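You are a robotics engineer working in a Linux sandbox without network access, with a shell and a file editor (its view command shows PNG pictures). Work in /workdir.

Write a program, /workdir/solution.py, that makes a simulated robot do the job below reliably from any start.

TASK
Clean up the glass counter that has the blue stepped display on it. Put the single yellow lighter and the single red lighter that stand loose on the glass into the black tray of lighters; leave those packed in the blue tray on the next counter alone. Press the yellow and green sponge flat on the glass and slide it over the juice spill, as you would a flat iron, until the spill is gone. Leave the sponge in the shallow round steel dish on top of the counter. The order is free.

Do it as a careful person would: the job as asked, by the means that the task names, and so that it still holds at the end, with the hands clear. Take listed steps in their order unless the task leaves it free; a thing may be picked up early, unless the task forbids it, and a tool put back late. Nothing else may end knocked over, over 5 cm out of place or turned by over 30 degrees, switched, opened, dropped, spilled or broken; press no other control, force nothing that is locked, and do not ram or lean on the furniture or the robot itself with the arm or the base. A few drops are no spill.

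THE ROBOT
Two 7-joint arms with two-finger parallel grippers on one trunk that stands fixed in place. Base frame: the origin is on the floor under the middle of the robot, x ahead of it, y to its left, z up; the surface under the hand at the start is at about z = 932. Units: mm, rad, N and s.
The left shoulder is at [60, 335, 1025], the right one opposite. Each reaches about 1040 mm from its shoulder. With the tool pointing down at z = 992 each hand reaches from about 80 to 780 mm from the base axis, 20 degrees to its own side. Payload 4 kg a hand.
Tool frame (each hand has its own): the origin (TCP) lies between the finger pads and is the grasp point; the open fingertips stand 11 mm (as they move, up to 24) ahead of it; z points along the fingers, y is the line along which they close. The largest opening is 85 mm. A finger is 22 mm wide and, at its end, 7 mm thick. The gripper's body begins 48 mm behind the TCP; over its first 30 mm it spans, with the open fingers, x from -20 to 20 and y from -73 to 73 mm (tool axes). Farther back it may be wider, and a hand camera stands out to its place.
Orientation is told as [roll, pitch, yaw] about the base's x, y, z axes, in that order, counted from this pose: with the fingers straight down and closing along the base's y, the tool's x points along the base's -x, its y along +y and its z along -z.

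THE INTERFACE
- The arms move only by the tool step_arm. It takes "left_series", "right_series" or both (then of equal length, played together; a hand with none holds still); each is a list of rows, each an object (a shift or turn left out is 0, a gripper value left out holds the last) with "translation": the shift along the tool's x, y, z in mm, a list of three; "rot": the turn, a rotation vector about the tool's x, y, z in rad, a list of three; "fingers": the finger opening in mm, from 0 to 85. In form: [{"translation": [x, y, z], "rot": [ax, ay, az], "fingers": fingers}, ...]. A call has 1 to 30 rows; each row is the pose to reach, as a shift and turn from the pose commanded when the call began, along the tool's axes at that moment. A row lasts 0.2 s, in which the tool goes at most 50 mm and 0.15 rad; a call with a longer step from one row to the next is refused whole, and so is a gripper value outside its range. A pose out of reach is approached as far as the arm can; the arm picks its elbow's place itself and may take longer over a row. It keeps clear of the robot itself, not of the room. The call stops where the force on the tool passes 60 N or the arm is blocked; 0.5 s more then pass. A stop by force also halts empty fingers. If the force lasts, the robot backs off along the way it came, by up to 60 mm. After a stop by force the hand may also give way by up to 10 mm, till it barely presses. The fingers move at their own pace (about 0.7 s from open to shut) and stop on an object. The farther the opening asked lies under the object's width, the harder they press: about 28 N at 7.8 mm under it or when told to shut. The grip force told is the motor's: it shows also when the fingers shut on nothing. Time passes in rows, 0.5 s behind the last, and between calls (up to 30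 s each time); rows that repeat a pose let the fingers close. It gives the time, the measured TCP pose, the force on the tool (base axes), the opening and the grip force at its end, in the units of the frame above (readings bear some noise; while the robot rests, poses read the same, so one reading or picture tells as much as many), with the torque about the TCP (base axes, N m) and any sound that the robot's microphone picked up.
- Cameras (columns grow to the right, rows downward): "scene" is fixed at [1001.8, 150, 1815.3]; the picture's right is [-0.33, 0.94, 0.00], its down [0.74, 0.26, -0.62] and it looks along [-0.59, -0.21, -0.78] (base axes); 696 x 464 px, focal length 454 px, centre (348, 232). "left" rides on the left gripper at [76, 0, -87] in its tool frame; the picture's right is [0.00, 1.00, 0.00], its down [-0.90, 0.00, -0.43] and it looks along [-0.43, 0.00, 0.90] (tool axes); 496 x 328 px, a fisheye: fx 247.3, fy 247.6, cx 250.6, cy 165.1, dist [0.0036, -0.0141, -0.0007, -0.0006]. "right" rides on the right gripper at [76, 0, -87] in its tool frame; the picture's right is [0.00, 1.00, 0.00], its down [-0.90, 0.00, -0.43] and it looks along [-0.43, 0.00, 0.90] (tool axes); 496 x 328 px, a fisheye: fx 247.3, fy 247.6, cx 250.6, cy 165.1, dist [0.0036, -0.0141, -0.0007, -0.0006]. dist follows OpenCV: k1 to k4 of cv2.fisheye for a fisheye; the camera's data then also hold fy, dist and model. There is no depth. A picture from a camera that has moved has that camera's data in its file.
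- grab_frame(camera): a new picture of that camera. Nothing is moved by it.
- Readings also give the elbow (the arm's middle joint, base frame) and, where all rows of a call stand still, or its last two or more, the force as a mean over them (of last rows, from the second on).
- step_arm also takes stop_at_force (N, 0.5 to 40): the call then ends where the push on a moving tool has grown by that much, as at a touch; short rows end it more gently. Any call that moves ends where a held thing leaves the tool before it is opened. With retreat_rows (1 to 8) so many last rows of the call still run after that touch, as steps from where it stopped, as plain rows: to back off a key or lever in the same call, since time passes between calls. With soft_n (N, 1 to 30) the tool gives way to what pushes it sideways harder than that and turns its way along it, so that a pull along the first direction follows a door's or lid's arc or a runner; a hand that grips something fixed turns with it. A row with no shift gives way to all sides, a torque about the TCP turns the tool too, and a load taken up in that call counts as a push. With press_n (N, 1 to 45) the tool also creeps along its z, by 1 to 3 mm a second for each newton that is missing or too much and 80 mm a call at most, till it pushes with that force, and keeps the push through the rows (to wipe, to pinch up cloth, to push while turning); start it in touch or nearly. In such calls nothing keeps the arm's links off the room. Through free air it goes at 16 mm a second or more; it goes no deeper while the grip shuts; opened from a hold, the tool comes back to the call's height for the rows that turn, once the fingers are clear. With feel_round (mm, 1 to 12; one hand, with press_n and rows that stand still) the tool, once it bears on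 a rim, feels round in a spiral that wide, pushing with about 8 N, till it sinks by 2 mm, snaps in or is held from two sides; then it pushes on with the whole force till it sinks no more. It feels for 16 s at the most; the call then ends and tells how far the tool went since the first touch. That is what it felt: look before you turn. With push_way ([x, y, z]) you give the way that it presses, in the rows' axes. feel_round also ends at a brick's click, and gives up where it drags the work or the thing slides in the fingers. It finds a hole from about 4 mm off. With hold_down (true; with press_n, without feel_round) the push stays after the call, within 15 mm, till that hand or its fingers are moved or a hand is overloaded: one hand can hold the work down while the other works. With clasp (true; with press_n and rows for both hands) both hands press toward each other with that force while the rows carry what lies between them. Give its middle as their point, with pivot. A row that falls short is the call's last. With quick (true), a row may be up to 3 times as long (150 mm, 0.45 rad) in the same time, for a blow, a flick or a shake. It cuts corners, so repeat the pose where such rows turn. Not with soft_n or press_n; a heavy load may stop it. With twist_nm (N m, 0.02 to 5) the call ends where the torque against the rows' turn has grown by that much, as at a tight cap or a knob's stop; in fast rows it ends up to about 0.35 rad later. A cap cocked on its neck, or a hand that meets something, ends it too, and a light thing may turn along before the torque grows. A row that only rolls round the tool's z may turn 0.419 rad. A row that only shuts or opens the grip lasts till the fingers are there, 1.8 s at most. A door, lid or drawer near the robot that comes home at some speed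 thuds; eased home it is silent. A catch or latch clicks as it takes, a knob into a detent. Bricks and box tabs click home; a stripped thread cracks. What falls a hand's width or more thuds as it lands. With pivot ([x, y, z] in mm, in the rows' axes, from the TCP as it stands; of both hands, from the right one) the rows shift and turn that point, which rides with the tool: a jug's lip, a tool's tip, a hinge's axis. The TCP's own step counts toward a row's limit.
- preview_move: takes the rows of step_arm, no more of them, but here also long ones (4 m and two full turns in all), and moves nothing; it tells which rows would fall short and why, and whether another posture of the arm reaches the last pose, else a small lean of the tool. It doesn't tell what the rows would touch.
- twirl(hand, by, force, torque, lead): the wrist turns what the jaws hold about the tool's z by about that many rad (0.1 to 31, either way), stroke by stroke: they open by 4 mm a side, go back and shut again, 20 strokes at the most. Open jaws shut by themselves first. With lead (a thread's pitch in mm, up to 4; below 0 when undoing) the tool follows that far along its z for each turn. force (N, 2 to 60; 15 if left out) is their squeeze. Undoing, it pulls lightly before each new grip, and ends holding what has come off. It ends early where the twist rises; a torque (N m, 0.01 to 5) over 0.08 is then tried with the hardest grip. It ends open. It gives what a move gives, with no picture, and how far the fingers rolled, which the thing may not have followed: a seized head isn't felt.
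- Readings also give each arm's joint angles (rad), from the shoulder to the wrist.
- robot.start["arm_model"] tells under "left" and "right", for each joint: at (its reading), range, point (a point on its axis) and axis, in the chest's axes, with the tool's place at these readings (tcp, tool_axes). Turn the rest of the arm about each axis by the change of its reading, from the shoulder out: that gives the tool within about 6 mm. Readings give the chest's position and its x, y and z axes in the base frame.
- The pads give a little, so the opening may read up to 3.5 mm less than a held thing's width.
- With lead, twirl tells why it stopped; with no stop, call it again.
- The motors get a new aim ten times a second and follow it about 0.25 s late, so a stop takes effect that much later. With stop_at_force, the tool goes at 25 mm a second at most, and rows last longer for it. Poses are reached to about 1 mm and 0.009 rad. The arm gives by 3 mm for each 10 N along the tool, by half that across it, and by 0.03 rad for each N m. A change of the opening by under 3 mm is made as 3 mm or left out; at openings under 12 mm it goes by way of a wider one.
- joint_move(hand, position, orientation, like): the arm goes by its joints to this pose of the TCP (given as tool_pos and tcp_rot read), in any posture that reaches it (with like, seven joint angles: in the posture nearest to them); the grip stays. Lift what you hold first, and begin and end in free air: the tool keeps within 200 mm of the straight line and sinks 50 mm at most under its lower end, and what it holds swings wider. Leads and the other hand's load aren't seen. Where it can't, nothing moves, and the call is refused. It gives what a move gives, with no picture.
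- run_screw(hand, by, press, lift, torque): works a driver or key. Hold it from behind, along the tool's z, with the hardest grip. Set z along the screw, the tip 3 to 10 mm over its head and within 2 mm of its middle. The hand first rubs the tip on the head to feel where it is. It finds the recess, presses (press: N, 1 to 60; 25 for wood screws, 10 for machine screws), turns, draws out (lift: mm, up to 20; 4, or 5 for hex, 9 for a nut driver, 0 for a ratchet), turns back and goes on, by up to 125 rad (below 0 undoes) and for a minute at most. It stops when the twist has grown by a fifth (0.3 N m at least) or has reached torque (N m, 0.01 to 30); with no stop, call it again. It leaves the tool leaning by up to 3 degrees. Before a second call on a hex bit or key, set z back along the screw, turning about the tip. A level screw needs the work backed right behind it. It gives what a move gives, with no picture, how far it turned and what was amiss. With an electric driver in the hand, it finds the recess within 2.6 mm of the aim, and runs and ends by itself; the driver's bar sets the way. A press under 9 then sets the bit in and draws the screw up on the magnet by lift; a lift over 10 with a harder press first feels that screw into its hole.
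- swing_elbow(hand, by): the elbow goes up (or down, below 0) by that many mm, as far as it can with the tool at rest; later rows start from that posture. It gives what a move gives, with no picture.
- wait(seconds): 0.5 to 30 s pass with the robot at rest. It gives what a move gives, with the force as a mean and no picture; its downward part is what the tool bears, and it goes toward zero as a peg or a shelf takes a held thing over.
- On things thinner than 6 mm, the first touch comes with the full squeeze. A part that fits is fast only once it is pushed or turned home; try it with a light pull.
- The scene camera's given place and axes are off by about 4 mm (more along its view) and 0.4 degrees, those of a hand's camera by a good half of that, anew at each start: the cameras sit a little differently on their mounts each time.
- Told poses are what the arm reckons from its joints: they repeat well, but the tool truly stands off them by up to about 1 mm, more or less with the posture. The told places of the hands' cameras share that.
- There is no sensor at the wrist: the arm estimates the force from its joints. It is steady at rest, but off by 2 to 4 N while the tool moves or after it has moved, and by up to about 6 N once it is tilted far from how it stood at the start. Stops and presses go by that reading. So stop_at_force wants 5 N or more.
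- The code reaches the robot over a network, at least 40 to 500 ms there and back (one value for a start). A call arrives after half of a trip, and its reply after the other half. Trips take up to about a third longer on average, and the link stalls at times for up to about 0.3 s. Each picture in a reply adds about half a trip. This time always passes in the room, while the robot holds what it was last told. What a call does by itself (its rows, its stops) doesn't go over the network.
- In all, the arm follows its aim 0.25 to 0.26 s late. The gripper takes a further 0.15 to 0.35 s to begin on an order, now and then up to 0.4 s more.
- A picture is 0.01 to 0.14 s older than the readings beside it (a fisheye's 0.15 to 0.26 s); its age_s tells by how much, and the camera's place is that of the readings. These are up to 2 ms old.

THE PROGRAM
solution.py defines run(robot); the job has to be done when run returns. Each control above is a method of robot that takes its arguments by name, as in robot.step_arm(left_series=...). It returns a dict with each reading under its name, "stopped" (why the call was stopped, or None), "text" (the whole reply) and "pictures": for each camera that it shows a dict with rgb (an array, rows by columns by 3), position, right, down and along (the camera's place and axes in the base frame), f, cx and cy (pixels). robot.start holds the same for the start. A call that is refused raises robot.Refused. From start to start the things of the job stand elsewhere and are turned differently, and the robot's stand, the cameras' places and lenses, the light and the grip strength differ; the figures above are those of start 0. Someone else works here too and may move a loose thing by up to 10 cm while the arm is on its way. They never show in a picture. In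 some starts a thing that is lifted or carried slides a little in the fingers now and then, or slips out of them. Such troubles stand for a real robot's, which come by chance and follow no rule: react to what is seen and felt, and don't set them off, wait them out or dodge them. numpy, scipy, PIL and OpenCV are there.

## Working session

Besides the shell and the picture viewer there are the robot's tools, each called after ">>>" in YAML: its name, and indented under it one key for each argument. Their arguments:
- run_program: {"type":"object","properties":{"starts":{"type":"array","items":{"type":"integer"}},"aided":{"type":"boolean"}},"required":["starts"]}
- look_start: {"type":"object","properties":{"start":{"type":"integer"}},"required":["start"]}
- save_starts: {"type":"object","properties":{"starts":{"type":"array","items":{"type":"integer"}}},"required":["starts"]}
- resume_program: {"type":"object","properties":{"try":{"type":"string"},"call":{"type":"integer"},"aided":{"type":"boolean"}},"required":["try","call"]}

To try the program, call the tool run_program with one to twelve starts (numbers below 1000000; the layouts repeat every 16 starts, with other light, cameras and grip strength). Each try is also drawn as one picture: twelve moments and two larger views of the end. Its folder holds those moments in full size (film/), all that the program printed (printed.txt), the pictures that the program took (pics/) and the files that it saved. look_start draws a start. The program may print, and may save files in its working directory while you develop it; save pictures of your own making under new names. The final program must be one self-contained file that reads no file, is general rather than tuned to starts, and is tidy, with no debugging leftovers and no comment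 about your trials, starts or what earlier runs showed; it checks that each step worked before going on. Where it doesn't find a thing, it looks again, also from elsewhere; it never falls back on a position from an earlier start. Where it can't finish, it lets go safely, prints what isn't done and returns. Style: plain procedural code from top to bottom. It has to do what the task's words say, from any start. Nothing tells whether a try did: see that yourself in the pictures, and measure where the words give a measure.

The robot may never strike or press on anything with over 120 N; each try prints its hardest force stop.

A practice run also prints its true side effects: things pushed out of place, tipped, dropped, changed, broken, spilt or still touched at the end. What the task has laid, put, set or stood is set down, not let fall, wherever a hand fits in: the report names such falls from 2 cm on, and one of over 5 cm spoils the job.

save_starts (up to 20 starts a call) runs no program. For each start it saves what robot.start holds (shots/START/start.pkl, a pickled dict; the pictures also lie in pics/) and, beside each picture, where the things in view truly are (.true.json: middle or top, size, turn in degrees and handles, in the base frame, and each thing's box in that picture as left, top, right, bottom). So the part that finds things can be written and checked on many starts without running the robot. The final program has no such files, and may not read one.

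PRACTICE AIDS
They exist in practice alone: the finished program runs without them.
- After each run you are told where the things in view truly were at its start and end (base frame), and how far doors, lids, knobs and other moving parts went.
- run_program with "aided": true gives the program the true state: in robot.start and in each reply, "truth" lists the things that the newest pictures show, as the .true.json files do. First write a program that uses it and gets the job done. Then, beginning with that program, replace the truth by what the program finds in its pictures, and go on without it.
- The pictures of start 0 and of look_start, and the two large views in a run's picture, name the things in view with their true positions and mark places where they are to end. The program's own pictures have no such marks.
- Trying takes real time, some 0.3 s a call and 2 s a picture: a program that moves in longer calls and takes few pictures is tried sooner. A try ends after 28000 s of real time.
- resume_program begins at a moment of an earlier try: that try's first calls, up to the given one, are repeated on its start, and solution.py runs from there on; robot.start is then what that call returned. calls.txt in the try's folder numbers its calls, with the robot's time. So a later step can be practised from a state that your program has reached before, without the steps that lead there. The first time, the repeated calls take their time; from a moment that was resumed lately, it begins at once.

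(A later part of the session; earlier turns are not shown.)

>>> run_program:
  starts: [0,1,2,3,4,5,6,7]
  aided: true

```text
start 0: the program ran to its end; ended at 358 s after 159 calls; force stops 0; side effects: none; picture: runs/009_start0/film.png
truly, at the start (base frame, mm): lighter middle [517.0, 208.0, 972.0], turned -37.0 degrees; black lighter tray top [737.0, -83.0, 936.0], turned 94.0 degrees; lighter middle [553.0, 270.0, 972.0], turned -57.0 degrees; sponge middle [349.0, -502.0, 948.0]; used ashtray top [347.0, -22.0, 936.0], turned -179.0 degrees; rolling paper box middle [557.0, 40.0, 971.0], turned -87.0 degrees; rolling paper box middle [557.0, 40.0, 945.0], turned -82.0 degrees; used steel ashtray middle [347.0, -22.0, 947.0], turned -179.0 degrees; pouch pack middle [484.0, 474.0, 1059.0], turned -87.0 degrees; rolling paper box middle [560.0, -191.0, 971.0], turned -87.0 degrees; pouch pack middle [417.0, 470.0, 974.0], turned -87.0 degrees; pouch pack middle [550.0, 478.0, 1144.0], turned -87.0 degrees; rolling paper box middle [560.0, -191.0, 945.0], turned -90.0 degrees; incense box middle [737.0, 221.0, 1002.0], turned -57.0 degrees; incense box middle [722.0, 300.0, 1002.0], turned -67.0 degrees; pouch pack middle [481.0, 532.0, 1059.0], turned -86.0 degrees
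truly, at the end (base frame, mm): lighter middle [517.0, 208.0, 972.0], turned -37.0 degrees; black lighter tray top [737.0, -83.0, 936.0], turned 94.0 degrees; lighter middle [708.0, -44.0, 976.0], turned -86.0 degrees; sponge middle [356.0, -23.0, 966.0]; used ashtray top [349.0, -23.0, 936.0], turned -178.0 degrees; pouch pack middle [484.0, 474.0, 1059.0], turned -87.0 degrees; pouch pack middle [417.0, 470.0, 974.0], turned -87.0 degrees; pouch pack middle [415.0, 528.0, 974.0], turned -86.0 degrees; blue counter display middle [518.0, 528.0, 1107.0], turned -87.0 degrees; glass taster middle [488.0, -685.0, 1031.0], turned -77.0 degrees; glass taster middle [517.0, -678.0, 1031.0], turned -77.0 degrees; rolling paper box middle [532.0, -393.0, 945.0], turned -85.0 degrees; glass taster middle [494.0, -711.0, 1031.0], turned -77.0 degrees; glass taster middle [547.0, -671.0, 1031.0], turned -77.0 degrees; glass taster middle [524.0, -704.0, 1031.0], turned -77.0 degrees; glass taster middle [501.0, -737.0, 1031.0], turned -77.0 degrees
 
  . 328.3 R [ 401.5  -11.  1064.8] err [-0.3 -0.3 -0.7] 5 F [-1.3, 0.2, 0.4] w 30.4 9.4 q [ 1.1  0.4  0.5  1.3 -0.2  1.5 -0.6]  
  . 328.3 view 43 right
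  . 328.3 TRUE in hand sponge [-3.2 -0.4 27.1] tilt None yaw -1
  . 332.0 R [ 401.5  249.  1064.8] err [ -0.9 -25.2  -0.2] 11 F [1.1, -1.0, -0.5] w 30.4 8.9 q [ 1.   1.1  0.6  0.  -0.6  2.  -1. ]  
  . 332.0 view 44 right
  . 332.0 TRUE in hand sponge [-2.8  0.  27.6] tilt None yaw 0
  . 332.0 faded 0 0.00915423 rest []
wiped True
  . 334.8 R [ 369.5  103.  1064.8] err [-0.5 -0.9  0.1] 3 F [0.2, -0.4, -1.5] w 30.4 8.9 q [ 1.3  0.6  0.6  1.1 -0.3  1.6 -0.7]  
  . 334.8 view 45 right
  . 334.8 TRUE in hand sponge [-2.9  0.2 27.9] tilt None yaw 0
  . 338.4 R [ 369.5 -157.  1064.8] err [0.6 0.6 0.5] 3 F [0.5, -0.8, -0.3] w 30.4 9.2 q [ 1.2  0.1  0.8  1.7 -0.1  1.4 -0.4]  
  . 338.4 view 46 right
  . 338.4 TRUE in hand sponge [-3.  -0.3 27.3] tilt None yaw -1
  . 338.4 quality 0.44 [np.float64(0.44)]
  . 338.4 found dish [350.5 -24.  934.8] 0 z [0. 0. 1.] ERR [ 3.5 -2.   2.8  0. ]
  . 341.0 R [ 350.8  -24.  1024.4] err [ 0.2  0.  -0.4] 7 F [-0.1, 1.8, 0.0] w 30.4 8.9 q [ 1.5  0.2  0.7  1.7  0.   1.1 -0.8]  
  . 344.2 R [350.8 -24.  979.4] err [-0.3  0.6  2.1] 10 F [-1.2, -0.9, 4.8] w 30.8 10.6 q [ 1.5  0.3  0.7  1.8 -0.   0.9 -0.8] {'stop_at_force': 15} 
  . 346.4 R [350.5 -23.6 981.4] err [0. 0. 0.] 0 F [-1.8, -1.6, -0.2] w 70.8 0.2 q [ 1.5  0.3  0.7  1.8 -0.   0.9 -0.8] {'fingers': 70} 
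  . 348.4 R [ 338.5  -24.  1035.1] err [ 0.6 -0.3 -2.1] 9 F [2.1, -1.5, 0.0] w 70.8 0.2 q [ 1.5  0.2  0.7  1.7  0.   1.1 -0.9]  
  . 349.8 R [ 339.1  -24.3 1033. ] err [0. 0. 0.] 0 F [2.0, -1.3, 0.0] w 85.1 0.1 q [ 1.5  0.2  0.7  1.7  0.   1.1 -0.9] {'fingers': 85.0} 
  . 351.6 R [ 290.5   36.  1064.8] err [-0.6  0.1 -0.2] 3 F [0.9, -1.8, -1.6] w 85.1 0.0 q [ 1.7  0.2  0.6  1.7  0.2  1.2 -1.2]  
  . 351.6 view 47 right
  . 351.6 TRUE sponge [356. -23. 966.] 0.62 tilt None 995.0
  . 353.8 R [ 290.5  -84.  1064.8] err [0.2 0.1 0.4] 3 F [-0.7, 0.0, 0.5] w 85.1 0.0 q [ 1.7 -0.1  0.6  1.9  0.4  1.2 -1.3]  
  . 353.8 view 48 right
  . 353.8 quality 0.77 [np.float64(0.77), np.float64(0.77)]
  . 353.8 found sponge [357.5 -24.3 966.3] -179 z [-0.3  0.1  1. ] ERR [ 1.5 -1.3  0.3  0.5]
  . 353.8 quality 0.51 [np.float64(0.51)]
  . 353.8 dish after [351.5 -23.5 934.8]
in dish True
  . 358.2 R [ 240.  -452.3 1220. ] err [ 2.2 -0.1 -0.2] 6 F [-1.0, -1.8, -2.6] w 85.1 0.1 q [ 1.3 -0.7  0.5  1.6  0.5  2.  -0.5]  
cpu 34 t 358.2 pictures 49

start 1: the program ran to its end; ended at 288 s after 116 calls; force stops 0; side effects: none; picture: runs/009_start1/film.png
truly, at the start (base frame, mm): lighter middle [534.0, 185.0, 974.0], turned -40.0 degrees; black lighter tray top [756.0, -111.0, 939.0], turned 66.0 degrees; lighter middle [574.0, 245.0, 974.0], turned -60.0 degrees; sponge middle [341.0, -457.0, 951.0]; used ashtray top [361.0, -287.0, 939.0], turned -94.0 degrees; rolling paper box middle [565.0, 15.0, 974.0], turned -90.0 degrees; used steel ashtray middle [361.0, -287.0, 950.0], turned -94.0 degrees; rolling paper box middle [555.0, -215.0, 974.0], turned -90.0 degrees; rolling paper box middle [565.0, 15.0, 948.0], turned -85.0 degrees; rolling paper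 box middle [555.0, -215.0, 948.0], turned -93.0 degrees; rolling paper box middle [516.0, -415.0, 948.0], turned -88.0 degrees; pouch pack middle [516.0, 453.0, 1062.0], turned -90.0 degrees; incense box middle [754.0, 185.0, 1005.0], turned -60.0 degrees; pouch pack middle [450.0, 452.0, 977.0], turned -90.0 degrees; pouch pack middle [583.0, 453.0, 1147.0], turned -90.0 degrees; incense box middle [744.0, 265.0, 1005.0], turned -70.0 degrees
truly, at the end (base frame, mm): lighter middle [748.0, -64.0, 978.0], turned -24.0 degrees; black lighter tray top [756.0, -111.0, 939.0], turned 66.0 degrees; lighter middle [719.0, -115.0, 978.0], turned -115.0 degrees; sponge middle [368.0, -288.0, 969.0]; used ashtray top [361.0, -287.0, 939.0], turned -94.0 degrees; pouch pack middle [516.0, 453.0, 1062.0], turned -90.0 degrees; pouch pack middle [450.0, 452.0, 977.0], turned -90.0 degrees; pouch pack middle [517.0, 511.0, 1062.0], turned -90.0 degrees; pouch pack middle [451.0, 511.0, 977.0], turned -89.0 degrees; pouch pack middle [515.0, 569.0, 1062.0], turned -90.0 degrees; pouch pack middle [450.0, 569.0, 977.0], turned -89.0 degrees; used steel ashtray middle [361.0, -287.0, 950.0], turned -94.0 degrees; glass taster middle [455.0, -705.0, 1034.0], turned -80.0 degrees; rolling paper box middle [516.0, -415.0, 948.0], turned -88.0 degrees; blue counter display middle [554.0, 505.0, 1110.0], turned -90.0 degrees; glass taster middle [485.0, -700.0, 1034.0], turned -80.0 degrees
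257.0 R [ 413.3  -24.6 1064. ] err [-0.1 -0.1  0.6] 6 F [2.0, 0.7, -1.9] w 30.8 10.8 q [ 0.7  0.4 -0.1  1.3  0.   1.4 -0.7]  
  . 257.0 view 25 right
  . 257.0 TRUE in hand sponge [-1.2 -0.8 23.6] tilt None yaw 0
  . 260.4 R [ 413.3  235.4 1064. ] err [ -0.1 -23.4   0.1] 6 F [1.5, -0.9, -1.8] w 30.8 11.2 q [ 1.   1.1 -0.   0.   0.   2.  -1. ]  
  . 260.4 view 26 right
  . 260.4 TRUE in hand sponge [-1.2 -0.  24.1] tilt None yaw 0
  . 260.4 faded 0 0.01366432 rest []
wiped True
  . 265.1 R [ 385. -159. 1064.] err [-1.7  0.3 -0.3] 4 F [2.1, 1.4, 0.4] w 30.8 10.7 q [ 0.5  0.1  0.   1.6 -0.   1.4 -0.5]  
  . 265.1 view 27 right
  . 265.1 TRUE in hand sponge [-1.3 -0.6 23.7] tilt None yaw 0
  . 268.6 R [ 385. -419. 1064.] err [ 0.3 -0.4  0.1] 7 F [1.1, -0.3, -0.9] w 30.8 10.8 q [ 0.   0.1  0.3  1.7 -0.   1.3  0.3]  
  . 268.6 view 28 right
  . 268.6 TRUE in hand sponge [-1.3 -0.6 24.1] tilt None yaw 0
  . 268.6 quality 0.63 [np.float64(0.63)]
  . 268.6 found dish [ 363.  -288.5  934. ] 0 z [0. 0. 1.] ERR [ 2.  -1.5 -1.   0. ]
  . 271.2 R [ 363.3 -288.5 1023.6] err [-0.7  0.2  1. ] 5 F [0.8, 0.0, 0.8] w 30.8 10.7 q [ 0.2 -0.1  0.1  2.1  0.   1.  -0.2]  
  . 274.4 R [ 363.3 -288.5  978.6] err [0.6 0.1 1.9] 4 F [1.0, 1.7, 6.1] w 31.2 11.2 q [ 0.2 -0.1  0.   2.2  0.1  0.8 -0.2] {'stop_at_force': 15} 
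  . 276.6 R [ 363.8 -288.2  980.4] err [0. 0. 0.] 0 F [1.9, 3.3, -0.2] w 70.5 0.0 q [ 0.2 -0.1  0.   2.2  0.1  0.8 -0.2] {'fingers': 70} 
  . 278.5 R [ 352.1 -288.2 1034.1] err [ 0.   0.5 -1.9] 9 F [1.3, 0.0, -2.0] w 70.5 0.0 q [ 0.2 -0.2  0.   2.1  0.   1.  -0.2]  
  . 280.1 R [ 352.1 -287.7 1032.2] err [0. 0. 0.] 0 F [1.2, 0.0, -2.0] w 85.2 0.1 q [ 0.2 -0.2  0.   2.1  0.   1.  -0.2] {'fingers': 85.0} 
  . 281.9 R [ 303.  -228.5 1064. ] err [-0.7 -0.4  0.2] 5 F [1.4, 2.3, 0.4] w 85.2 0.0 q [ 0.3 -0.3 -0.2  2.1  0.1  1.1 -0.5]  
  . 281.9 view 29 right
  . 281.9 TRUE sponge [ 368. -288.  969.] -179.38 tilt None 999.0
  . 283.8 R [ 303.  -348.5 1064. ] err [ 0.5 -0.4  0.4] 4 F [1.2, 3.1, -0.9] w 85.2 0.1 q [ 0.3 -0.4  0.2  2.2  0.1  1.1 -0.1]  
  . 283.8 view 30 right
  . 283.8 quality 0.76 [np.float64(0.76), np.float64(0.76)]
  . 283.8 found sponge [ 367.9 -289.2  969.5] -178 z [-0.3  0.1  1. ] ERR [-0.1 -1.2  0.5  1.2]
  . 283.8 quality 0.53 [np.float64(0.53)]
  . 283.8 dish after [ 362. -287.  934.]
in dish True
  . 287.5 R [ 240.  -452.3 1220. ] err [ 0.3  0.1 -0.3] 4 F [-0.6, 0.6, -0.9] w 85.2 0.0 q [ 0.3 -0.4  0.5  1.6  0.2  1.8  0.2]  
cpu 21 t 287.5 pictures 31

start 2: the program ran to its end; ended at 362 s after 142 calls; force stops 0; side effects: none; picture: runs/009_start2/film.png
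truly, at the start (base frame, mm): lighter middle [564.0, 274.0, 981.0], turned -35.0 degrees; black lighter tray top [790.0, 190.0, 946.0], turned -172.0 degrees; lighter middle [598.0, 337.0, 981.0], turned -55.0 degrees; sponge middle [400.0, -250.0, 958.0]; used ashtray top [401.0, -49.0, 946.0], turned 67.0 degrees; used steel ashtray middle [401.0, -49.0, 956.0], turned 67.0 degrees; pouch pack middle [511.0, 655.0, 1069.0], turned -85.0 degrees; pouch pack middle [518.0, 597.0, 1069.0], turned -85.0 degrees; pouch pack middle [446.0, 649.0, 984.0], turned -84.0 degrees; pouch pack middle [452.0, 591.0, 984.0], turned -84.0 degrees; pouch pack middle [523.0, 539.0, 1069.0], turned -85.0 degrees; pouch pack middle [456.0, 533.0, 984.0], turned -85.0 degrees; pouch pack middle [579.0, 661.0, 1154.0], turned -85.0 degrees; rolling paper box middle [619.0, -123.0, 981.0], turned -85.0 degrees; pouch pack middle [583.0, 603.0, 1154.0], turned -85.0 degrees; rolling paper box middle [619.0, -123.0, 955.0], turned -88.0 degrees
truly, at the end (base frame, mm): lighter middle [717.0, 212.0, 985.0], turned 8.0 degrees; black lighter tray top [790.0, 190.0, 946.0], turned -172.0 degrees; lighter middle [598.0, 337.0, 981.0], turned -55.0 degrees; sponge middle [407.0, -49.0, 976.0]; used ashtray top [400.0, -50.0, 946.0], turned 67.0 degrees; incense box middle [766.0, 372.0, 1012.0], turned -65.0 degrees; incense box middle [783.0, 293.0, 1012.0], turned -55.0 degrees; lighter middle [712.0, 179.0, 985.0], turned -172.0 degrees; lighter middle [743.0, 183.0, 985.0], turned -172.0 degrees; rolling paper box middle [609.0, 107.0, 981.0], turned -85.0 degrees; lighter middle [775.0, 187.0, 985.0], turned -172.0 degrees; rolling paper box middle [609.0, 107.0, 955.0], turned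 -80.0 degrees; lighter middle [806.0, 192.0, 985.0], turned -172.0 degrees; blue counter display middle [555.0, 594.0, 1117.0], turned -85.0 degrees; pouch pack middle [583.0, 603.0, 1154.0], turned -85.0 degrees; black lighter tray middle [790.0, 190.0, 967.0], turned -172.0 degrees
  0.   1.9  0.   1.  -0.4] {'stop_at_force': 10} 
  . 328.5 R [ 399.6 -249.8  975.6] err [0. 0. 0.] 0 F [1.2, -1.7, 6.5] w 31.2 13.1 q [ 0.2  0.2  0.   1.9  0.   1.1 -0.4] {'fingers': 28.0} 
  . 330.2 R [ 399.3 -249.9  992.1] err [-0.6 -0.2 -3.8] 4 F [0.0, -1.2, -0.8] w 30.8 10.6 q [ 0.2  0.2  0.   1.9  0.   1.1 -0.4]  
sponge True
  . 334.7 R [ 470.   182.  1006.1] err [-14.5 -76.4  36.6] 28 F [-0.3, -2.5, -0.2] w 30.8 10.4 q [ 0.8  0.7 -0.1  0.8  0.1  1.6 -0.9]  
wiped False
  . 336.6 R [ 421.    79.5 1072.1] err [0.1 0.1 0.3] 3 F [0.5, -1.5, -0.5] w 30.8 10.2 q [ 0.8  0.6 -0.2  1.   0.1  1.6 -0.9]  
  . 336.6 view 44 right
  . 336.6 TRUE in hand sponge [-0.1 -0.4 24.4] tilt None yaw 0
  . 340.6 R [ 421.  -180.5 1072.1] err [-0.6  0.5 -0.4] 3 F [1.3, -2.1, -1.3] w 30.8 10.6 q [ 0.3  0.2 -0.1  1.6  0.   1.4 -0.4]  
  . 340.6 view 45 right
  . 340.6 TRUE in hand sponge [ 0.6 -0.  24.7] tilt None yaw 0
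  . 340.6 quality 0.54 [np.float64(0.54)]
  . 340.6 found dish [400.5 -50.  942.1] 0 z [0. 0. 1.] ERR [-0.5 -1.   0.1  0. ]
  . 343.5 R [ 400.8  -50.  1031.7] err [ 0.8 -0.1  0.3] 8 F [-0.8, -0.8, -0.3] w 30.8 10.9 q [ 0.6  0.2 -0.2  1.7  0.2  1.1 -0.9]  
  . 346.9 R [400.8 -50.  986.7] err [0.2 0.4 1.9] 4 F [-0.1, -1.4, 5.2] w 30.8 11.6 q [ 0.6  0.3 -0.2  1.8  0.2  1.  -0.9] {'stop_at_force': 15} 
  . 349.3 R [401.  -49.7 988.8] err [0. 0. 0.] 0 F [0.2, -1.0, -0.2] w 69.9 0.1 q [ 0.6  0.3 -0.2  1.8  0.2  1.  -0.9] {'fingers': 70} 
  . 351.4 R [ 389.5  -49.7 1042.6] err [-0.2 -0.3 -1.8] 2 F [0.2, -1.1, -1.3] w 69.9 0.1 q [ 0.7  0.2 -0.2  1.7  0.2  1.1 -0.9]  
  . 353.4 R [ 389.3  -50.  1040.6] err [0. 0. 0.] 0 F [0.2, -1.0, -1.3] w 84.8 0.1 q [ 0.7  0.2 -0.2  1.7  0.2  1.1 -0.9] {'fingers': 85.0} 
  . 355.3 R [ 340.5   10.  1072.1] err [-0.6 -0.5  0. ] 4 F [1.1, -0.8, -1.4] w 84.8 0.1 q [ 0.9  0.2 -0.3  1.6  0.4  1.2 -1.2]  
  . 355.3 view 46 right
  . 355.3 TRUE sponge [407. -49. 976.] 1.23 tilt None 1005.0
  . 357.6 R [ 340.5 -110.  1072.1] err [ 0.8  0.4 -0.3] 3 F [0.1, -2.1, -0.5] w 84.8 0.0 q [ 0.7 -0.  -0.2  1.9  0.3  1.1 -1. ]  
  . 357.6 view 47 right
  . 357.6 quality 0.76 [np.float64(0.76), np.float64(0.76)]
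  . 357.6 found sponge [406.1 -49.8 977.1] -179 z [-0.3  0.   1. ] ERR [-0.9 -0.8  1.1 -0.2]
  . 357.6 quality 0.55 [np.float64(0.55)]
  . 357.6 dish after [398.5 -49.5 942.1]
in dish True
  . 362.2 R [ 240.  -452.3 1220. ] err [-0.5  0.1 -0.4] 6 F [-0.1, -1.1, -1.8] w 84.8 0.0 q [ 0.7 -0.5  0.6  1.6  0.3  1.8 -0. ]  
cpu 84 t 362.2 pictures 48

start 3: the program ran to its end; ended at 307 s after 116 calls; force stops 0; side effects: none; picture: runs/009_start3/film.png
truly, at the start (base frame, mm): lighter middle [573.0, 174.0, 980.0], turned -45.0 degrees; black lighter tray top [785.0, -122.0, 945.0], turned -110.0 degrees; lighter middle [618.0, 230.0, 980.0], turned -65.0 degrees; sponge middle [326.0, -444.0, 957.0]; used ashtray top [380.0, -214.0, 944.0], turned -23.0 degrees; rolling paper box middle [588.0, 2.0, 979.0], turned -95.0 degrees; rolling paper box middle [588.0, 2.0, 953.0], turned -90.0 degrees; used steel ashtray middle [380.0, -214.0, 955.0], turned -23.0 degrees; rolling paper box middle [559.0, -226.0, 979.0], turned -95.0 degrees; pouch pack middle [578.0, 442.0, 1067.0], turned -95.0 degrees; pouch pack middle [512.0, 448.0, 982.0], turned -95.0 degrees; rolling paper box middle [559.0, -226.0, 953.0], turned -98.0 degrees; pouch pack middle [644.0, 437.0, 1152.0], turned -95.0 degrees; incense box middle [792.0, 156.0, 1010.0], turned -65.0 degrees; incense box middle [789.0, 236.0, 1010.0], turned -75.0 degrees; rolling paper box middle [503.0, -422.0, 953.0], turned -93.0 degrees
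truly, at the end (base frame, mm): lighter middle [763.0, -103.0, 984.0], turned -20.0 degrees; black lighter tray top [785.0, -122.0, 945.0], turned -110.0 degrees; lighter middle [776.0, -55.0, 984.0], turned -110.0 degrees; sponge middle [388.0, -214.0, 974.0]; used ashtray top [380.0, -214.0, 944.0], turned -23.0 degrees; glass taster middle [417.0, -706.0, 1039.0], turned -85.0 degrees; pouch pack middle [512.0, 448.0, 982.0], turned -95.0 degrees; pouch pack middle [578.0, 442.0, 1067.0], turned -95.0 degrees; glass taster middle [447.0, -703.0, 1039.0], turned -85.0 degrees; rolling paper box middle [503.0, -422.0, 953.0], turned -93.0 degrees; glass taster middle [420.0, -732.0, 1039.0], turned -85.0 degrees; used steel ashtray middle [380.0, -214.0, 955.0], turned -23.0 degrees; glass taster middle [477.0, -700.0, 1039.0], turned -85.0 degrees; glass taster middle [450.0, -729.0, 1039.0], turned -85.0 degrees; glass taster middle [422.0, -759.0, 1039.0], turned -85.0 degrees; glass taster middle [479.0, -727.0, 1039.0], turned -85.0 degrees
 . 273.1 R [ 444.4  -22.8 1071.8] err [-0.1  0.5  0.1] 7 F [1.9, 2.0, 1.9] w 29.6 10.1 q [ 0.7  0.4  0.1  1.2 -0.   1.5 -0.6]  
  . 273.1 view 25 right
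  . 273.1 TRUE in hand sponge [-3.2 -0.3 25.9] tilt None yaw -1
  . 276.6 R [ 444.4  237.2 1071.8] err [ -1.4 -48.2  -0.6] 7 F [0.5, 0.7, 0.9] w 29.6 9.9 q [ 0.9  1.1  0.1  0.  -0.1  2.1 -0.9]  
  . 276.6 view 26 right
  . 276.6 TRUE in hand sponge [-3.1  0.2 26.2] tilt None yaw -1
  . 276.6 faded 0 0.010961104 rest []
wiped True
  . 281.1 R [ 403.   -84.5 1071.8] err [-0.2 -0.4  0.6] 3 F [0.5, 2.9, 0.5] w 29.6 10.3 q [ 0.7  0.3  0.2  1.5 -0.   1.4 -0.6]  
  . 281.1 view 27 right
  . 281.1 TRUE in hand sponge [-2.7  0.1 26.4] tilt None yaw -1
  . 285.1 R [ 403.  -344.5 1071.8] err [-0.1 -0.3  0.7] 5 F [1.0, 3.8, 0.9] w 29.6 10.5 q [ 0.3  0.1  0.4  1.7 -0.   1.4  0.1]  
  . 285.1 view 28 right
  . 285.1 TRUE in hand sponge [-3.  -0.9 26.5] tilt None yaw -1
  . 285.1 quality 0.52 [np.float64(0.52)]
  . 285.1 found dish [ 383.5 -214.   941.8] 0 z [0. 0. 1.] ERR [3.5 0.  1.8 0. ]
  . 288.1 R [ 383.8 -214.  1031.4] err [-0.1  0.4  0.2] 5 F [1.5, 1.8, 2.5] w 29.6 10.6 q [ 0.5 -0.   0.1  2.   0.1  1.  -0.5]  
  . 291.5 R [ 383.8 -214.   986.4] err [0.4 0.8 2. ] 7 F [1.1, 1.4, 7.3] w 29.9 11.2 q [ 0.5  0.   0.1  2.1  0.1  0.9 -0.5] {'stop_at_force': 15} 
  . 293.8 R [ 384.4 -213.3  988.4] err [0. 0. 0.] 0 F [1.2, 2.0, 2.7] w 69.9 0.1 q [ 0.5  0.   0.1  2.1  0.1  0.9 -0.5] {'fingers': 70} 
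  . 296.0 R [ 372.6 -213.4 1042.1] err [-0.5 -0.4 -1.7] 9 F [0.7, 1.6, 0.8] w 69.9 0.0 q [ 0.5 -0.1  0.1  2.   0.1  1.1 -0.5]  
  . 297.9 R [ 372.1 -213.9 1040.3] err [0. 0. 0.] 0 F [0.6, 1.6, 0.7] w 85.3 0.0 q [ 0.5 -0.1  0.1  2.   0.1  1.1 -0.5] {'fingers': 85.0} 
  . 299.8 R [ 323.5 -154.  1071.8] err [ 0.5 -0.3 -0.1] 4 F [1.9, 0.8, -0.3] w 85.3 0.0 q [ 0.6 -0.2 -0.2  2.   0.3  1.1 -0.9]  
  . 299.8 view 29 right
  . 299.8 TRUE sponge [ 388. -214.  974.] 178.77 tilt None 1004.0
  . 302.1 R [ 323.5 -274.  1071.8] err [-0.3  0.3 -0.5] 6 F [0.9, 2.9, 1.0] w 85.3 0.0 q [ 0.6 -0.4  0.2  2.1  0.2  1.1 -0.5]  
  . 302.1 view 30 right
  . 302.1 quality 0.79 [np.float64(0.79), np.float64(0.78)]
  . 302.1 found sponge [ 389.4 -214.1  975.8] 0 z [-0.3  0.1  1. ] ERR [ 1.4 -0.1  1.8  0.8]
  . 302.1 quality 0.58 [np.float64(0.58)]
  . 302.1 dish after [ 383.  -213.   941.8]
in dish True
  . 306.4 R [ 240.  -452.3 1220. ] err [ 1.3 -0.2  0. ] 8 F [1.7, 1.7, -0.7] w 85.3 0.2 q [ 0.6 -0.5  0.6  1.6  0.3  1.8  0. ]  
cpu 21 t 306.4 pictures 31

start 4: the program ran to its end; ended at 296 s after 116 calls; force stops 0; side effects: none; picture: runs/009_start4/film.png
truly, at the start (base frame, mm): lighter middle [549.0, 163.0, 978.0], turned -42.0 degrees; black lighter tray top [739.0, -73.0, 943.0], turned 77.0 degrees; lighter middle [591.0, 221.0, 978.0], turned -62.0 degrees; sponge middle [307.0, -329.0, 955.0]; used ashtray top [342.0, -179.0, 942.0], turned -173.0 degrees; used steel ashtray middle [342.0, -179.0, 953.0], turned -173.0 degrees; rolling paper box middle [554.0, -238.0, 977.0], turned -92.0 degrees; rolling paper box middle [554.0, -238.0, 951.0], turned -95.0 degrees; pouch pack middle [541.0, 431.0, 1065.0], turned -92.0 degrees; rolling paper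 box middle [572.0, -8.0, 977.0], turned -92.0 degrees; pouch pack middle [474.0, 433.0, 980.0], turned -92.0 degrees; rolling paper box middle [572.0, -8.0, 951.0], turned -88.0 degrees; rolling paper box middle [507.0, -436.0, 951.0], turned -90.0 degrees; pouch pack middle [543.0, 489.0, 1065.0], turned -92.0 degrees; pouch pack middle [477.0, 491.0, 980.0], turned -92.0 degrees; pouch pack middle [608.0, 487.0, 1150.0], turned -92.0 degrees
truly, at the end (base frame, mm): lighter middle [716.0, -39.0, 982.0], turned -13.0 degrees; black lighter tray top [739.0, -74.0, 943.0], turned 77.0 degrees; lighter middle [693.0, -131.0, 982.0], turned -103.0 degrees; sponge middle [350.0, -181.0, 972.0]; used ashtray top [343.0, -180.0, 942.0], turned -172.0 degrees; pouch pack middle [474.0, 433.0, 980.0], turned -92.0 degrees; pouch pack middle [541.0, 431.0, 1065.0], turned -92.0 degrees; pouch pack middle [477.0, 491.0, 980.0], turned -92.0 degrees; pouch pack middle [543.0, 489.0, 1065.0], turned -92.0 degrees; pouch pack middle [479.0, 550.0, 980.0], turned -92.0 degrees; pouch pack middle [544.0, 547.0, 1065.0], turned -92.0 degrees; pouch pack middle [608.0, 487.0, 1150.0], turned -92.0 degrees; rolling paper box middle [507.0, -436.0, 951.0], turned -90.0 degrees; glass taster middle [435.0, -723.0, 1037.0], turned -82.0 degrees; glass taster middle [465.0, -719.0, 1037.0], turned -82.0 degrees; used steel ashtray middle [343.0, -180.0, 953.0], turned -172.0 degrees
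 view 25 right
  . 265.0 TRUE tray [739. -74. 963.] 77.0 tilt 0 [938.0, 988.0]
  . 265.0 TRUE in hand sponge [-2.6 -0.2 28. ] tilt None yaw 0
  . 268.6 R [ 424.   217.2 1071.4] err [ -1.  -13.1  -2. ] 9 F [-0.1, -0.9, 0.6] w 29.9 8.4 q [ 1.   1.   0.3  0.  -0.2  2.  -1. ]  
  . 268.6 view 26 right
  . 268.6 TRUE tray [739. -74. 943.] 77.0 tilt None None
  . 268.6 TRUE in hand sponge [-3.2  0.1 27.4] tilt None yaw 0
  . 268.6 faded 0 0.015843585 rest []
wiped True
  . 272.7 R [ 363.5  -51.  1071.4] err [ 0.   0.  -0.9] 5 F [0.3, 0.6, 0.6] w 29.9 9.0 q [ 1.   0.2  0.3  1.5 -0.1  1.4 -0.7]  
  . 272.7 view 27 right
  . 272.7 TRUE in hand sponge [-3.4  0.1 27.5] tilt None yaw -1
  . 276.4 R [ 363.5 -311.  1071.4] err [ 0.   0.1 -0.2] 2 F [-1.6, 1.6, 0.2] w 29.9 8.7 q [ 0.6 -0.   0.5  1.8  0.   1.4 -0.1]  
  . 276.4 view 28 right
  . 276.4 TRUE in hand sponge [-3.6  0.1 27.2] tilt None yaw 0
  . 276.4 quality 0.47 [np.float64(0.47)]
  . 276.4 found dish [ 345.5 -181.5  941.4] 0 z [0. 0. 1.] ERR [ 3.5 -2.5  3.4  0. ]
  . 279.2 R [ 345.8 -181.5 1031. ] err [-0.4  0.4  0.2] 4 F [0.8, -0.8, 1.7] w 29.9 9.1 q [ 0.8 -0.1  0.2  2.   0.1  1.  -0.7]  
  . 282.4 R [ 345.8 -181.5  986. ] err [0.5 0.1 2.1] 7 F [-1.4, -1.2, 6.4] w 30.3 10.7 q [ 0.8 -0.   0.2  2.1  0.2  0.9 -0.7] {'stop_at_force': 15} 
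  . 284.7 R [ 346.4 -181.6  988.2] err [0. 0. 0.] 0 F [-0.4, -0.7, 0.6] w 70.4 0.0 q [ 0.8 -0.   0.2  2.1  0.2  0.9 -0.7] {'fingers': 70} 
  . 286.7 R [ 334.5 -181.4 1041.9] err [-0.4  0.  -1.5] 3 F [-0.3, -1.3, -0.9] w 70.4 0.0 q [ 0.8 -0.1  0.2  2.   0.2  1.1 -0.7]  
  . 288.4 R [ 334.2 -181.5 1040.3] err [0. 0. 0.] 0 F [-0.2, -0.2, -0.2] w 85.3 0.1 q [ 0.8 -0.1  0.2  2.   0.2  1.1 -0.7] {'fingers': 85.0} 
  . 290.2 R [ 285.5 -121.5 1071.4] err [-0.4  0.1 -0.6] 5 F [0.9, -1.6, 0.8] w 85.3 0.0 q [ 0.9 -0.1 -0.1  2.   0.3  1.2 -1.1]  
  . 290.2 view 29 right
  . 290.2 TRUE sponge [ 350. -181.  972.] 180.0 tilt None 1002.0
  . 292.5 R [ 285.5 -241.5 1071.4] err [ 0.4 -0.3 -0.5] 3 F [0.8, 1.1, -0.1] w 85.3 0.0 q [ 0.8 -0.4  0.1  2.1  0.3  1.2 -0.8]  
  . 292.5 view 30 right
  . 292.5 quality 0.79 [np.float64(0.79), np.float64(0.79)]
  . 292.5 found sponge [ 351.4 -181.3  974.2] -179 z [-0.3  0.1  1. ] ERR [ 1.4 -0.3  2.2  0.6]
  . 292.5 quality 0.52 [np.float64(0.52)]
  . 292.5 dish after [ 345.5 -180.   941.4]
in dish True
  . 296.4 R [ 240.  -452.3 1220. ] err [ 0.2 -0.2  0.5] 4 F [0.4, -0.1, -0.1] w 85.3 0.0 q [ 0.9 -0.6  0.6  1.6  0.4  1.9 -0.2]  
cpu 21 t 296.4 pictures 31

start 5: the program ran to its end; ended at 297 s after 114 calls; force stops 0; side effects: none; picture: runs/009_start5/film.png
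truly, at the start (base frame, mm): lighter middle [496.0, 202.0, 972.0], turned -38.0 degrees; lighter middle [534.0, 263.0, 972.0], turned -58.0 degrees; sponge middle [307.0, -236.0, 949.0]; used ashtray top [314.0, -101.0, 937.0], turned 95.0 degrees; used steel ashtray middle [314.0, -101.0, 948.0], turned 95.0 degrees; rolling paper box middle [528.0, -197.0, 972.0], turned -88.0 degrees; rolling paper box middle [528.0, -197.0, 946.0], turned -92.0 degrees; rolling paper box middle [531.0, 33.0, 972.0], turned -88.0 degrees; rolling paper box middle [531.0, 33.0, 946.0], turned -84.0 degrees; pouch pack middle [470.0, 469.0, 1060.0], turned -88.0 degrees; rolling paper box middle [494.0, -398.0, 946.0], turned -86.0 degrees; pouch pack middle [536.0, 471.0, 1145.0], turned -89.0 degrees; pouch pack middle [403.0, 467.0, 975.0], turned -88.0 degrees; lighter middle [695.0, -167.0, 976.0], turned 89.0 degrees; lighter middle [695.0, -135.0, 976.0], turned 89.0 degrees; lighter middle [694.0, -198.0, 976.0], turned 89.0 degrees
truly, at the end (base frame, mm): lighter middle [670.0, -80.0, 976.0], turned -1.0 degrees; black lighter tray top [695.0, -151.0, 937.0], turned 89.0 degrees; lighter middle [537.0, 227.0, 939.0], turned 12.0 degrees; sponge middle [323.0, -102.0, 967.0]; used ashtray top [315.0, -102.0, 937.0], turned 95.0 degrees; pouch pack middle [470.0, 469.0, 1060.0], turned -88.0 degrees; pouch pack middle [468.0, 528.0, 1060.0], turned -88.0 degrees; pouch pack middle [403.0, 467.0, 975.0], turned -88.0 degrees; pouch pack middle [403.0, 526.0, 975.0], turned -88.0 degrees; pouch pack middle [465.0, 586.0, 1060.0], turned -88.0 degrees; pouch pack middle [534.0, 530.0, 1145.0], turned -89.0 degrees; pouch pack middle [400.0, 584.0, 975.0], turned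 -88.0 degrees; pouch pack middle [533.0, 588.0, 1145.0], turned -88.0 degrees; blue counter display middle [506.0, 523.0, 1108.0], turned -88.0 degrees; glass taster middle [442.0, -689.0, 1032.0], turned -78.0 degrees; rolling paper box middle [494.0, -398.0, 946.0], turned -86.0 degrees
 . 263.1 R [ 377.6  -14.5 1065.7] err [-0.3  0.4 -0.5] 4 F [1.5, 2.2, 1.3] w 29.6 9.1 q [-1.7 -0.5 -2.   1.4 -0.5  1.6 -0.3]  
  . 263.1 view 26 right
  . 263.1 TRUE in hand sponge [-2.4 -0.2 27.2] tilt None yaw 0
  . 266.8 R [ 377.6  245.5 1065.7] err [ -0.3 -13.9   0.5] 3 F [1.7, 1.4, 1.1] w 29.6 9.4 q [-2.1 -1.  -2.2  0.1 -0.9  2.1 -1. ]  
  . 266.8 view 27 right
  . 266.8 TRUE in hand sponge [-3.2 -0.4 27.2] tilt None yaw -1
  . 266.8 faded 0 0.015947588 rest []
wiped True
  . 270.6 R [ 335.5   24.5 1065.7] err [ 0.3  0.2 -0.7] 3 F [2.0, 2.9, -0.2] w 29.6 10.0 q [-1.6 -0.5 -1.9  1.4 -0.5  1.6 -0.4]  
  . 270.6 view 28 right
  . 270.6 TRUE in hand sponge [-2.7 -0.3 27. ] tilt None yaw -1
  . 274.8 R [ 335.5 -235.5 1065.7] err [ 1.4  0.7 -0.4] 6 F [2.2, 1.8, 0.5] w 29.6 9.1 q [-1.4  0.  -1.7  1.8  0.   1.3 -0.3]  
  . 274.8 view 29 right
  . 274.8 TRUE in hand sponge [-2.9  0.2 27.3] tilt None yaw 0
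  . 274.8 quality 0.49 [np.float64(0.49)]
  . 274.8 found dish [ 317.  -103.5  935.7] 0 z [0. 0. 1.] ERR [ 3.  -2.5  2.7  0. ]
  . 277.9 R [ 317.3 -103.5 1025.3] err [ 0.3 -0.4  0.1] 2 F [1.3, 1.6, 1.1] w 29.6 9.5 q [-1.3 -0.1 -2.   1.9  0.1  1.  -0.8]  
  . 281.2 R [ 317.3 -103.5  980.3] err [0.8 0.3 1.9] 9 F [0.1, 4.0, 5.5] w 29.9 10.8 q [-1.3 -0.2 -2.   2.  -0.   0.9 -0.7] {'stop_at_force': 15} 
  . 283.4 R [ 318.1 -103.2  982.4] err [0. 0. 0.] 0 F [-1.1, 2.9, 0.3] w 69.9 0.0 q [-1.3 -0.2 -2.   2.  -0.   0.9 -0.7] {'fingers': 70} 
  . 285.5 R [ 306.1 -103.4 1036.1] err [-0.7 -0.1 -1.9] 8 F [0.7, 1.9, 0.7] w 69.9 0.1 q [-1.1 -0.  -2.   1.9  0.1  1.1 -0.9]  
  . 287.3 R [ 305.5 -103.6 1034.2] err [0. 0. 0.] 0 F [0.6, 1.8, 0.7] w 85.3 0.1 q [-1.1 -0.  -2.   1.9  0.1  1.1 -0.9] {'fingers': 85.0} 
  . 289.3 R [ 257.   -43.5 1065.7] err [-0.2  0.2 -0.2] 5 F [2.2, 1.3, 0.9] w 85.3 0.1 q [-0.9 -0.  -2.1  1.8  0.3  1.2 -1.3]  
  . 289.3 view 30 right
  . 289.3 TRUE sponge [ 323. -102.  967.] -178.15 tilt None 997.0
  . 291.8 R [ 257.  -163.5 1065.7] err [ 0.8 -0.4  0.1] 2 F [-0.7, 1.5, 0.8] w 85.3 0.1 q [-1.   0.4 -2.4  2.1  0.6  1.4 -1.6]  
  . 291.8 view 31 right
  . 291.8 quality 0.79 [np.float64(0.79), np.float64(0.79)]
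  . 291.8 found sponge [ 323.3 -103.1  969.1] 2 z [-0.3  0.1  1. ] ERR [ 0.3 -1.1  2.1  0.6]
  . 291.8 quality 0.53 [np.float64(0.53)]
  . 291.8 dish after [ 316.5 -102.   935.7]
in dish True
  . 296.8 R [ 240.  -452.3 1220. ] err [-0.4  0.2  0.7] 8 F [1.4, 2.4, 1.4] w 85.3 0.0 q [-1.8  0.7 -2.6  1.5  0.6  2.  -0.5]  
cpu 23 t 296.8 pictures 32

start 6: the program ran to its end; ended at 457 s after 182 calls; force stops 0; side effects: none; picture: runs/009_start6/film.png
truly, at the start (base frame, mm): lighter middle [477.0, 223.0, 971.0], turned -36.0 degrees; black lighter tray top [706.0, -17.0, 936.0], turned 87.0 degrees; lighter middle [512.0, 286.0, 971.0], turned -56.0 degrees; sponge middle [308.0, -256.0, 948.0]; used ashtray top [304.0, -41.0, 936.0], turned 177.0 degrees; used steel ashtray middle [304.0, -41.0, 947.0], turned 177.0 degrees; rolling paper box middle [527.0, -174.0, 971.0], turned -86.0 degrees; rolling paper box middle [520.0, 56.0, 971.0], turned -86.0 degrees; rolling paper box middle [527.0, -174.0, 945.0], turned -89.0 degrees; rolling paper box middle [520.0, 56.0, 945.0], turned -81.0 degrees; pouch pack middle [439.0, 489.0, 1059.0], turned -86.0 degrees; pouch pack middle [506.0, 494.0, 1144.0], turned -86.0 degrees; pouch pack middle [373.0, 484.0, 974.0], turned -86.0 degrees; incense box middle [696.0, 240.0, 1002.0], turned -56.0 degrees; incense box middle [680.0, 319.0, 1002.0], turned -66.0 degrees; pouch pack middle [435.0, 547.0, 1059.0], turned -85.0 degrees
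truly, at the end (base frame, mm): lighter middle [477.0, 223.0, 971.0], turned -36.0 degrees; black lighter tray top [706.0, -17.0, 936.0], turned 87.0 degrees; lighter middle [675.0, -27.0, 975.0], turned -3.0 degrees; sponge middle [312.0, -42.0, 966.0]; used ashtray top [304.0, -42.0, 936.0], turned 178.0 degrees; blue counter display middle [473.0, 544.0, 1107.0], turned -86.0 degrees; glass taster middle [464.0, -670.0, 1031.0], turned -76.0 degrees; glass taster middle [493.0, -662.0, 1031.0], turned -76.0 degrees; glass taster middle [470.0, -695.0, 1031.0], turned -76.0 degrees; rolling paper box middle [503.0, -376.0, 945.0], turned -84.0 degrees; glass taster middle [522.0, -655.0, 1031.0], turned -76.0 degrees; glass taster middle [499.0, -688.0, 1031.0], turned -76.0 degrees; glass taster middle [477.0, -721.0, 1031.0], turned -76.0 degrees; glass taster middle [528.0, -681.0, 1031.0], turned -76.0 degrees; glass taster middle [506.0, -714.0, 1031.0], turned -76.0 degrees; glass taster middle [484.0, -747.0, 1031.0], turned -76.0 degrees
.6 -0.5]  
  . 421.1 R [ 363.    -0.5 1063.3] err [-0.6  0.3 -0.7] 5 F [-1.0, 0.3, 1.5] w 30.8 9.8 q [-1.6 -0.6 -1.9  1.4 -0.5  1.6 -0.3]  
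  . 421.1 view 59 right
  . 421.1 TRUE in hand sponge [-2.5 -0.2 25.6] tilt None yaw -1
  . 425.3 R [ 363.   259.5 1063.3] err [  1.5 -18.2   0.3] 8 F [-0.5, -1.4, -0.2] w 30.8 9.9 q [-2.1 -1.  -2.2  0.1 -0.9  2.1 -1. ]  
  . 425.3 view 60 right
  . 425.3 TRUE in hand sponge [-3.4 -0.6 25.6] tilt None yaw -1
  . 425.3 faded 13 0.023179255 rest []
wiped True
  . 429.1 R [ 325.5   85.  1063.3] err [-0.5 -0.3 -0.5] 4 F [-0.6, 0.4, -0.5] w 30.8 10.6 q [-1.6 -0.6 -2.   1.2 -0.6  1.6 -0.5]  
  . 429.1 view 61 right
  . 429.1 TRUE in hand sponge [-3.  -0.3 25.8] tilt None yaw -1
  . 433.5 R [ 325.5 -175.  1063.3] err [0.9 0.  0.6] 4 F [-1.8, 1.8, 1.7] w 30.8 9.5 q [-1.4 -0.1 -1.7  1.8 -0.1  1.4 -0.3]  
  . 433.5 view 62 right
  . 433.5 TRUE in hand sponge [-3.4  0.  25.9] tilt None yaw -1
  . 433.5 quality 0.57 [np.float64(0.57)]
  . 433.5 found dish [306.  -43.  933.3] 0 z [0. 0. 1.] ERR [ 2.  -2.   1.3  0. ]
  . 436.9 R [ 306.3  -43.  1022.9] err [-0.1  0.2 -0.6] 8 F [0.4, -0.1, 1.5] w 30.8 9.7 q [-1.1 -0.4 -1.8  1.8 -0.3  1.1 -0.6]  
  . 440.6 R [306.3 -43.  977.9] err [0.5 0.2 1.6] 4 F [1.3, 0.0, 5.9] w 31.2 10.7 q [-1.2 -0.4 -1.8  1.9 -0.3  1.  -0.5] {'stop_at_force': 15} 
  . 443.1 R [306.7 -42.8 979.5] err [0. 0. 0.] 0 F [1.0, 0.2, 1.2] w 70.0 0.0 q [-1.2 -0.4 -1.8  1.9 -0.3  1.  -0.5] {'fingers': 70} 
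  . 445.4 R [ 295.1  -42.7 1033.3] err [ 0.  -0.4 -1.5] 1 F [0.3, 0.4, 1.0] w 70.0 0.0 q [-1.  -0.4 -1.7  1.8 -0.2  1.1 -0.6]  
  . 447.3 R [ 295.1  -43.1 1031.7] err [0. 0. 0.] 0 F [0.4, 0.3, 0.9] w 85.2 0.1 q [-1.  -0.4 -1.7  1.8 -0.2  1.1 -0.6] {'fingers': 85.0} 
  . 449.4 R [ 246.    17.  1063.3] err [-0.7 -0.1  0.2] 7 F [2.0, -1.4, 2.3] w 85.2 0.0 q [-0.8 -0.5 -1.6  1.7 -0.2  1.2 -0.8]  
  . 449.4 view 63 right
  . 449.4 TRUE sponge [312. -42. 966.] 0.0 tilt None 995.0
  . 452.2 R [ 246.  -103.  1063.3] err [0.7 0.3 1.1] 3 F [0.0, -1.1, 2.1] w 85.2 0.0 q [-0.2 -0.4 -1.   2.  -0.1  1.1 -0.7]  
  . 452.2 view 64 right
  . 452.2 quality 0.76 [np.float64(0.76), np.float64(0.76)]
  . 452.2 found sponge [313.8 -43.1 966.4] -180 z [-0.3  0.1  1. ] ERR [ 1.8 -1.1  0.4  0.4]
  . 452.2 quality 0.51 [np.float64(0.51)]
  . 452.2 dish after [307.5 -42.5 933.3]
in dish True
  . 457.2 R [ 240.  -452.3 1220. ] err [ 0.1 -0.4  0.4] 5 F [-1.4, -2.2, -0.7] w 85.2 0.1 q [ 0.1 -0.4  0.4  1.6  0.1  1.8  0.4]  
cpu 50 t 457.2 pictures 65

start 7: the program ran to its end; ended at 710 s after 318 calls; force stops 0; side effects: none; picture: runs/009_start7/film.png
truly, at the start (base frame, mm): lighter middle [540.0, 278.0, 976.0], turned -36.0 degrees; black lighter tray top [742.0, -90.0, 941.0], turned 100.0 degrees; lighter middle [576.0, 341.0, 976.0], turned -56.0 degrees; sponge middle [350.0, -218.0, 953.0]; used ashtray top [352.0, -94.0, 940.0], turned 88.0 degrees; used steel ashtray middle [352.0, -94.0, 951.0], turned 88.0 degrees; rolling paper box middle [581.0, 111.0, 975.0], turned -86.0 degrees; rolling paper box middle [581.0, 111.0, 949.0], turned -82.0 degrees; rolling paper box middle [587.0, -119.0, 975.0], turned -86.0 degrees; pouch pack middle [504.0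, 544.0, 1063.0], turned -86.0 degrees; rolling paper box middle [587.0, -119.0, 949.0], turned -89.0 degrees; pouch pack middle [571.0, 549.0, 1148.0], turned -86.0 degrees; pouch pack middle [438.0, 540.0, 978.0], turned -86.0 degrees; rolling paper box middle [561.0, -322.0, 949.0], turned -84.0 degrees; pouch pack middle [501.0, 602.0, 1063.0], turned -86.0 degrees; incense box middle [759.0, 293.0, 1006.0], turned -56.0 degrees
truly, at the end (base frame, mm): lighter middle [536.0, 271.0, 976.0], turned -24.0 degrees; black lighter tray top [742.0, -90.0, 941.0], turned 100.0 degrees; lighter middle [705.0, -46.0, 980.0], turned -81.0 degrees; sponge middle [358.0, -95.0, 970.0]; used ashtray top [351.0, -94.0, 940.0], turned 88.0 degrees; glass taster middle [519.0, -615.0, 1035.0], turned -76.0 degrees; glass taster middle [526.0, -641.0, 1035.0], turned -76.0 degrees; glass taster middle [548.0, -608.0, 1035.0], turned -76.0 degrees; blue counter display middle [538.0, 599.0, 1111.0], turned -86.0 degrees; glass taster middle [532.0, -667.0, 1035.0], turned -76.0 degrees; glass taster middle [555.0, -633.0, 1035.0], turned -76.0 degrees; glass taster middle [577.0, -600.0, 1035.0], turned -76.0 degrees; glass taster middle [561.0, -659.0, 1035.0], turned -76.0 degrees; glass taster middle [538.0, -692.0, 1035.0], turned -76.0 degrees; glass taster middle [584.0, -626.0, 1035.0], turned -76.0 degrees; rolling paper box middle [561.0, -322.0, 949.0], turned -84.0 degrees
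view 75 right
  . 677.7 TRUE tray [742. -90. 961.] 100.0 tilt 0 [936.0, 986.0]
  . 677.7 TRUE in hand sponge [-2.6 -0.  27.2] tilt None yaw -1
  . 680.8 R [ 423.1  317.4 1068.8] err [  -0.9 -113.1   -0.8] 3 F [-1.1, -2.9, 0.4] w 30.4 9.2 q [ 1.   1.1  0.   0.  -0.   2.1 -1. ]  
  . 680.8 view 76 right
  . 680.8 TRUE tray [742. -90. 941.] 100.0 tilt None None
  . 680.8 TRUE in hand sponge [-2.3  0.3 27. ] tilt None yaw -1
  . 680.8 faded 0 0.014297053 rest []
wiped True
  . 684.5 R [ 374.    33.  1068.8] err [ 0.4 -0.1 -0.3] 3 F [-0.8, -0.1, -1.6] w 30.4 9.1 q [ 1.   0.4  0.2  1.3 -0.1  1.5 -0.8]  
  . 684.5 view 77 right
  . 684.5 TRUE in hand sponge [-2.5 -0.1 27.5] tilt None yaw -1
  . 688.5 R [ 374.  -227.  1068.8] err [ 0.5 -0.2 -0.8] 7 F [-0.1, 0.3, -0.8] w 30.4 9.0 q [ 0.6  0.1  0.3  1.7 -0.   1.4 -0.3]  
  . 688.5 view 78 right
  . 688.5 TRUE in hand sponge [-2.4 -0.1 27. ] tilt None yaw -1
  . 688.5 quality 0.59 [np.float64(0.59)]
  . 688.5 found dish [353.5 -95.  938.8] 0 z [0. 0. 1.] ERR [ 1.5 -1.   2.8  0. ]
  . 691.5 R [ 353.8  -95.  1028.4] err [ 0.4  0.2 -0.2] 7 F [-1.1, -0.6, 0.3] w 30.4 9.5 q [ 0.9  0.1  0.1  1.9  0.2  1.1 -0.8]  
  . 694.8 R [353.8 -95.  983.4] err [ 0.1 -0.1  1.9] 3 F [-1.7, -0.7, 5.8] w 31.3 10.4 q [ 0.9  0.1  0.1  2.   0.2  0.9 -0.9] {'stop_at_force': 15} 
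  . 697.2 R [353.9 -95.  985.6] err [0. 0. 0.] 0 F [-0.5, -1.1, 0.3] w 69.9 0.1 q [ 0.9  0.1  0.1  2.   0.2  0.9 -0.9] {'fingers': 70} 
  . 699.4 R [ 342.3  -95.1 1039.4] err [-0.2  0.4 -1.7] 3 F [-0.9, -1.4, -1.1] w 69.9 0.1 q [ 0.9  0.1  0.1  1.9  0.2  1.1 -0.9]  
  . 701.1 R [ 342.1  -94.8 1037.5] err [0. 0. 0.] 0 F [-0.8, -1.5, -1.1] w 85.3 0.0 q [ 0.9  0.1  0.1  1.9  0.2  1.1 -0.9] {'fingers': 85.0} 
  . 703.1 R [ 293.5  -35.  1068.8] err [-0.8 -0.2 -0.3] 4 F [-1.2, -2.1, -1.4] w 85.3 0.0 q [ 1.1  0.1 -0.1  1.8  0.4  1.2 -1.3]  
  . 703.1 view 79 right
  . 703.1 TRUE sponge [358. -95. 970.] 0.0 tilt None 1000.0
  . 705.5 R [ 293.5 -155.  1068.8] err [ 0.3 -0.1 -0.2] 5 F [-0.9, -0.4, -0.2] w 85.3 0.1 q [ 0.9 -0.2  0.   2.   0.3  1.1 -1.1]  
  . 705.5 view 80 right
  . 705.5 quality 0.78 [np.float64(0.77), np.float64(0.78)]
  . 705.5 found sponge [359.8 -95.4 972. ] -179 z [-0.3  0.1  1. ] ERR [ 1.8 -0.4  2.   0.8]
  . 705.5 quality 0.55 [np.float64(0.55)]
  . 705.5 dish after [353.5 -94.  938.8]
in dish True
  . 710.0 R [ 240.  -452.3 1220. ] err [ 0.1  0.3 -0.3] 6 F [-1.9, -0.3, -1.7] w 85.3 0.2 q [ 1.  -0.6  0.6  1.6  0.4  1.9 -0.3]  
cpu 77 t 710.0 pictures 81
```

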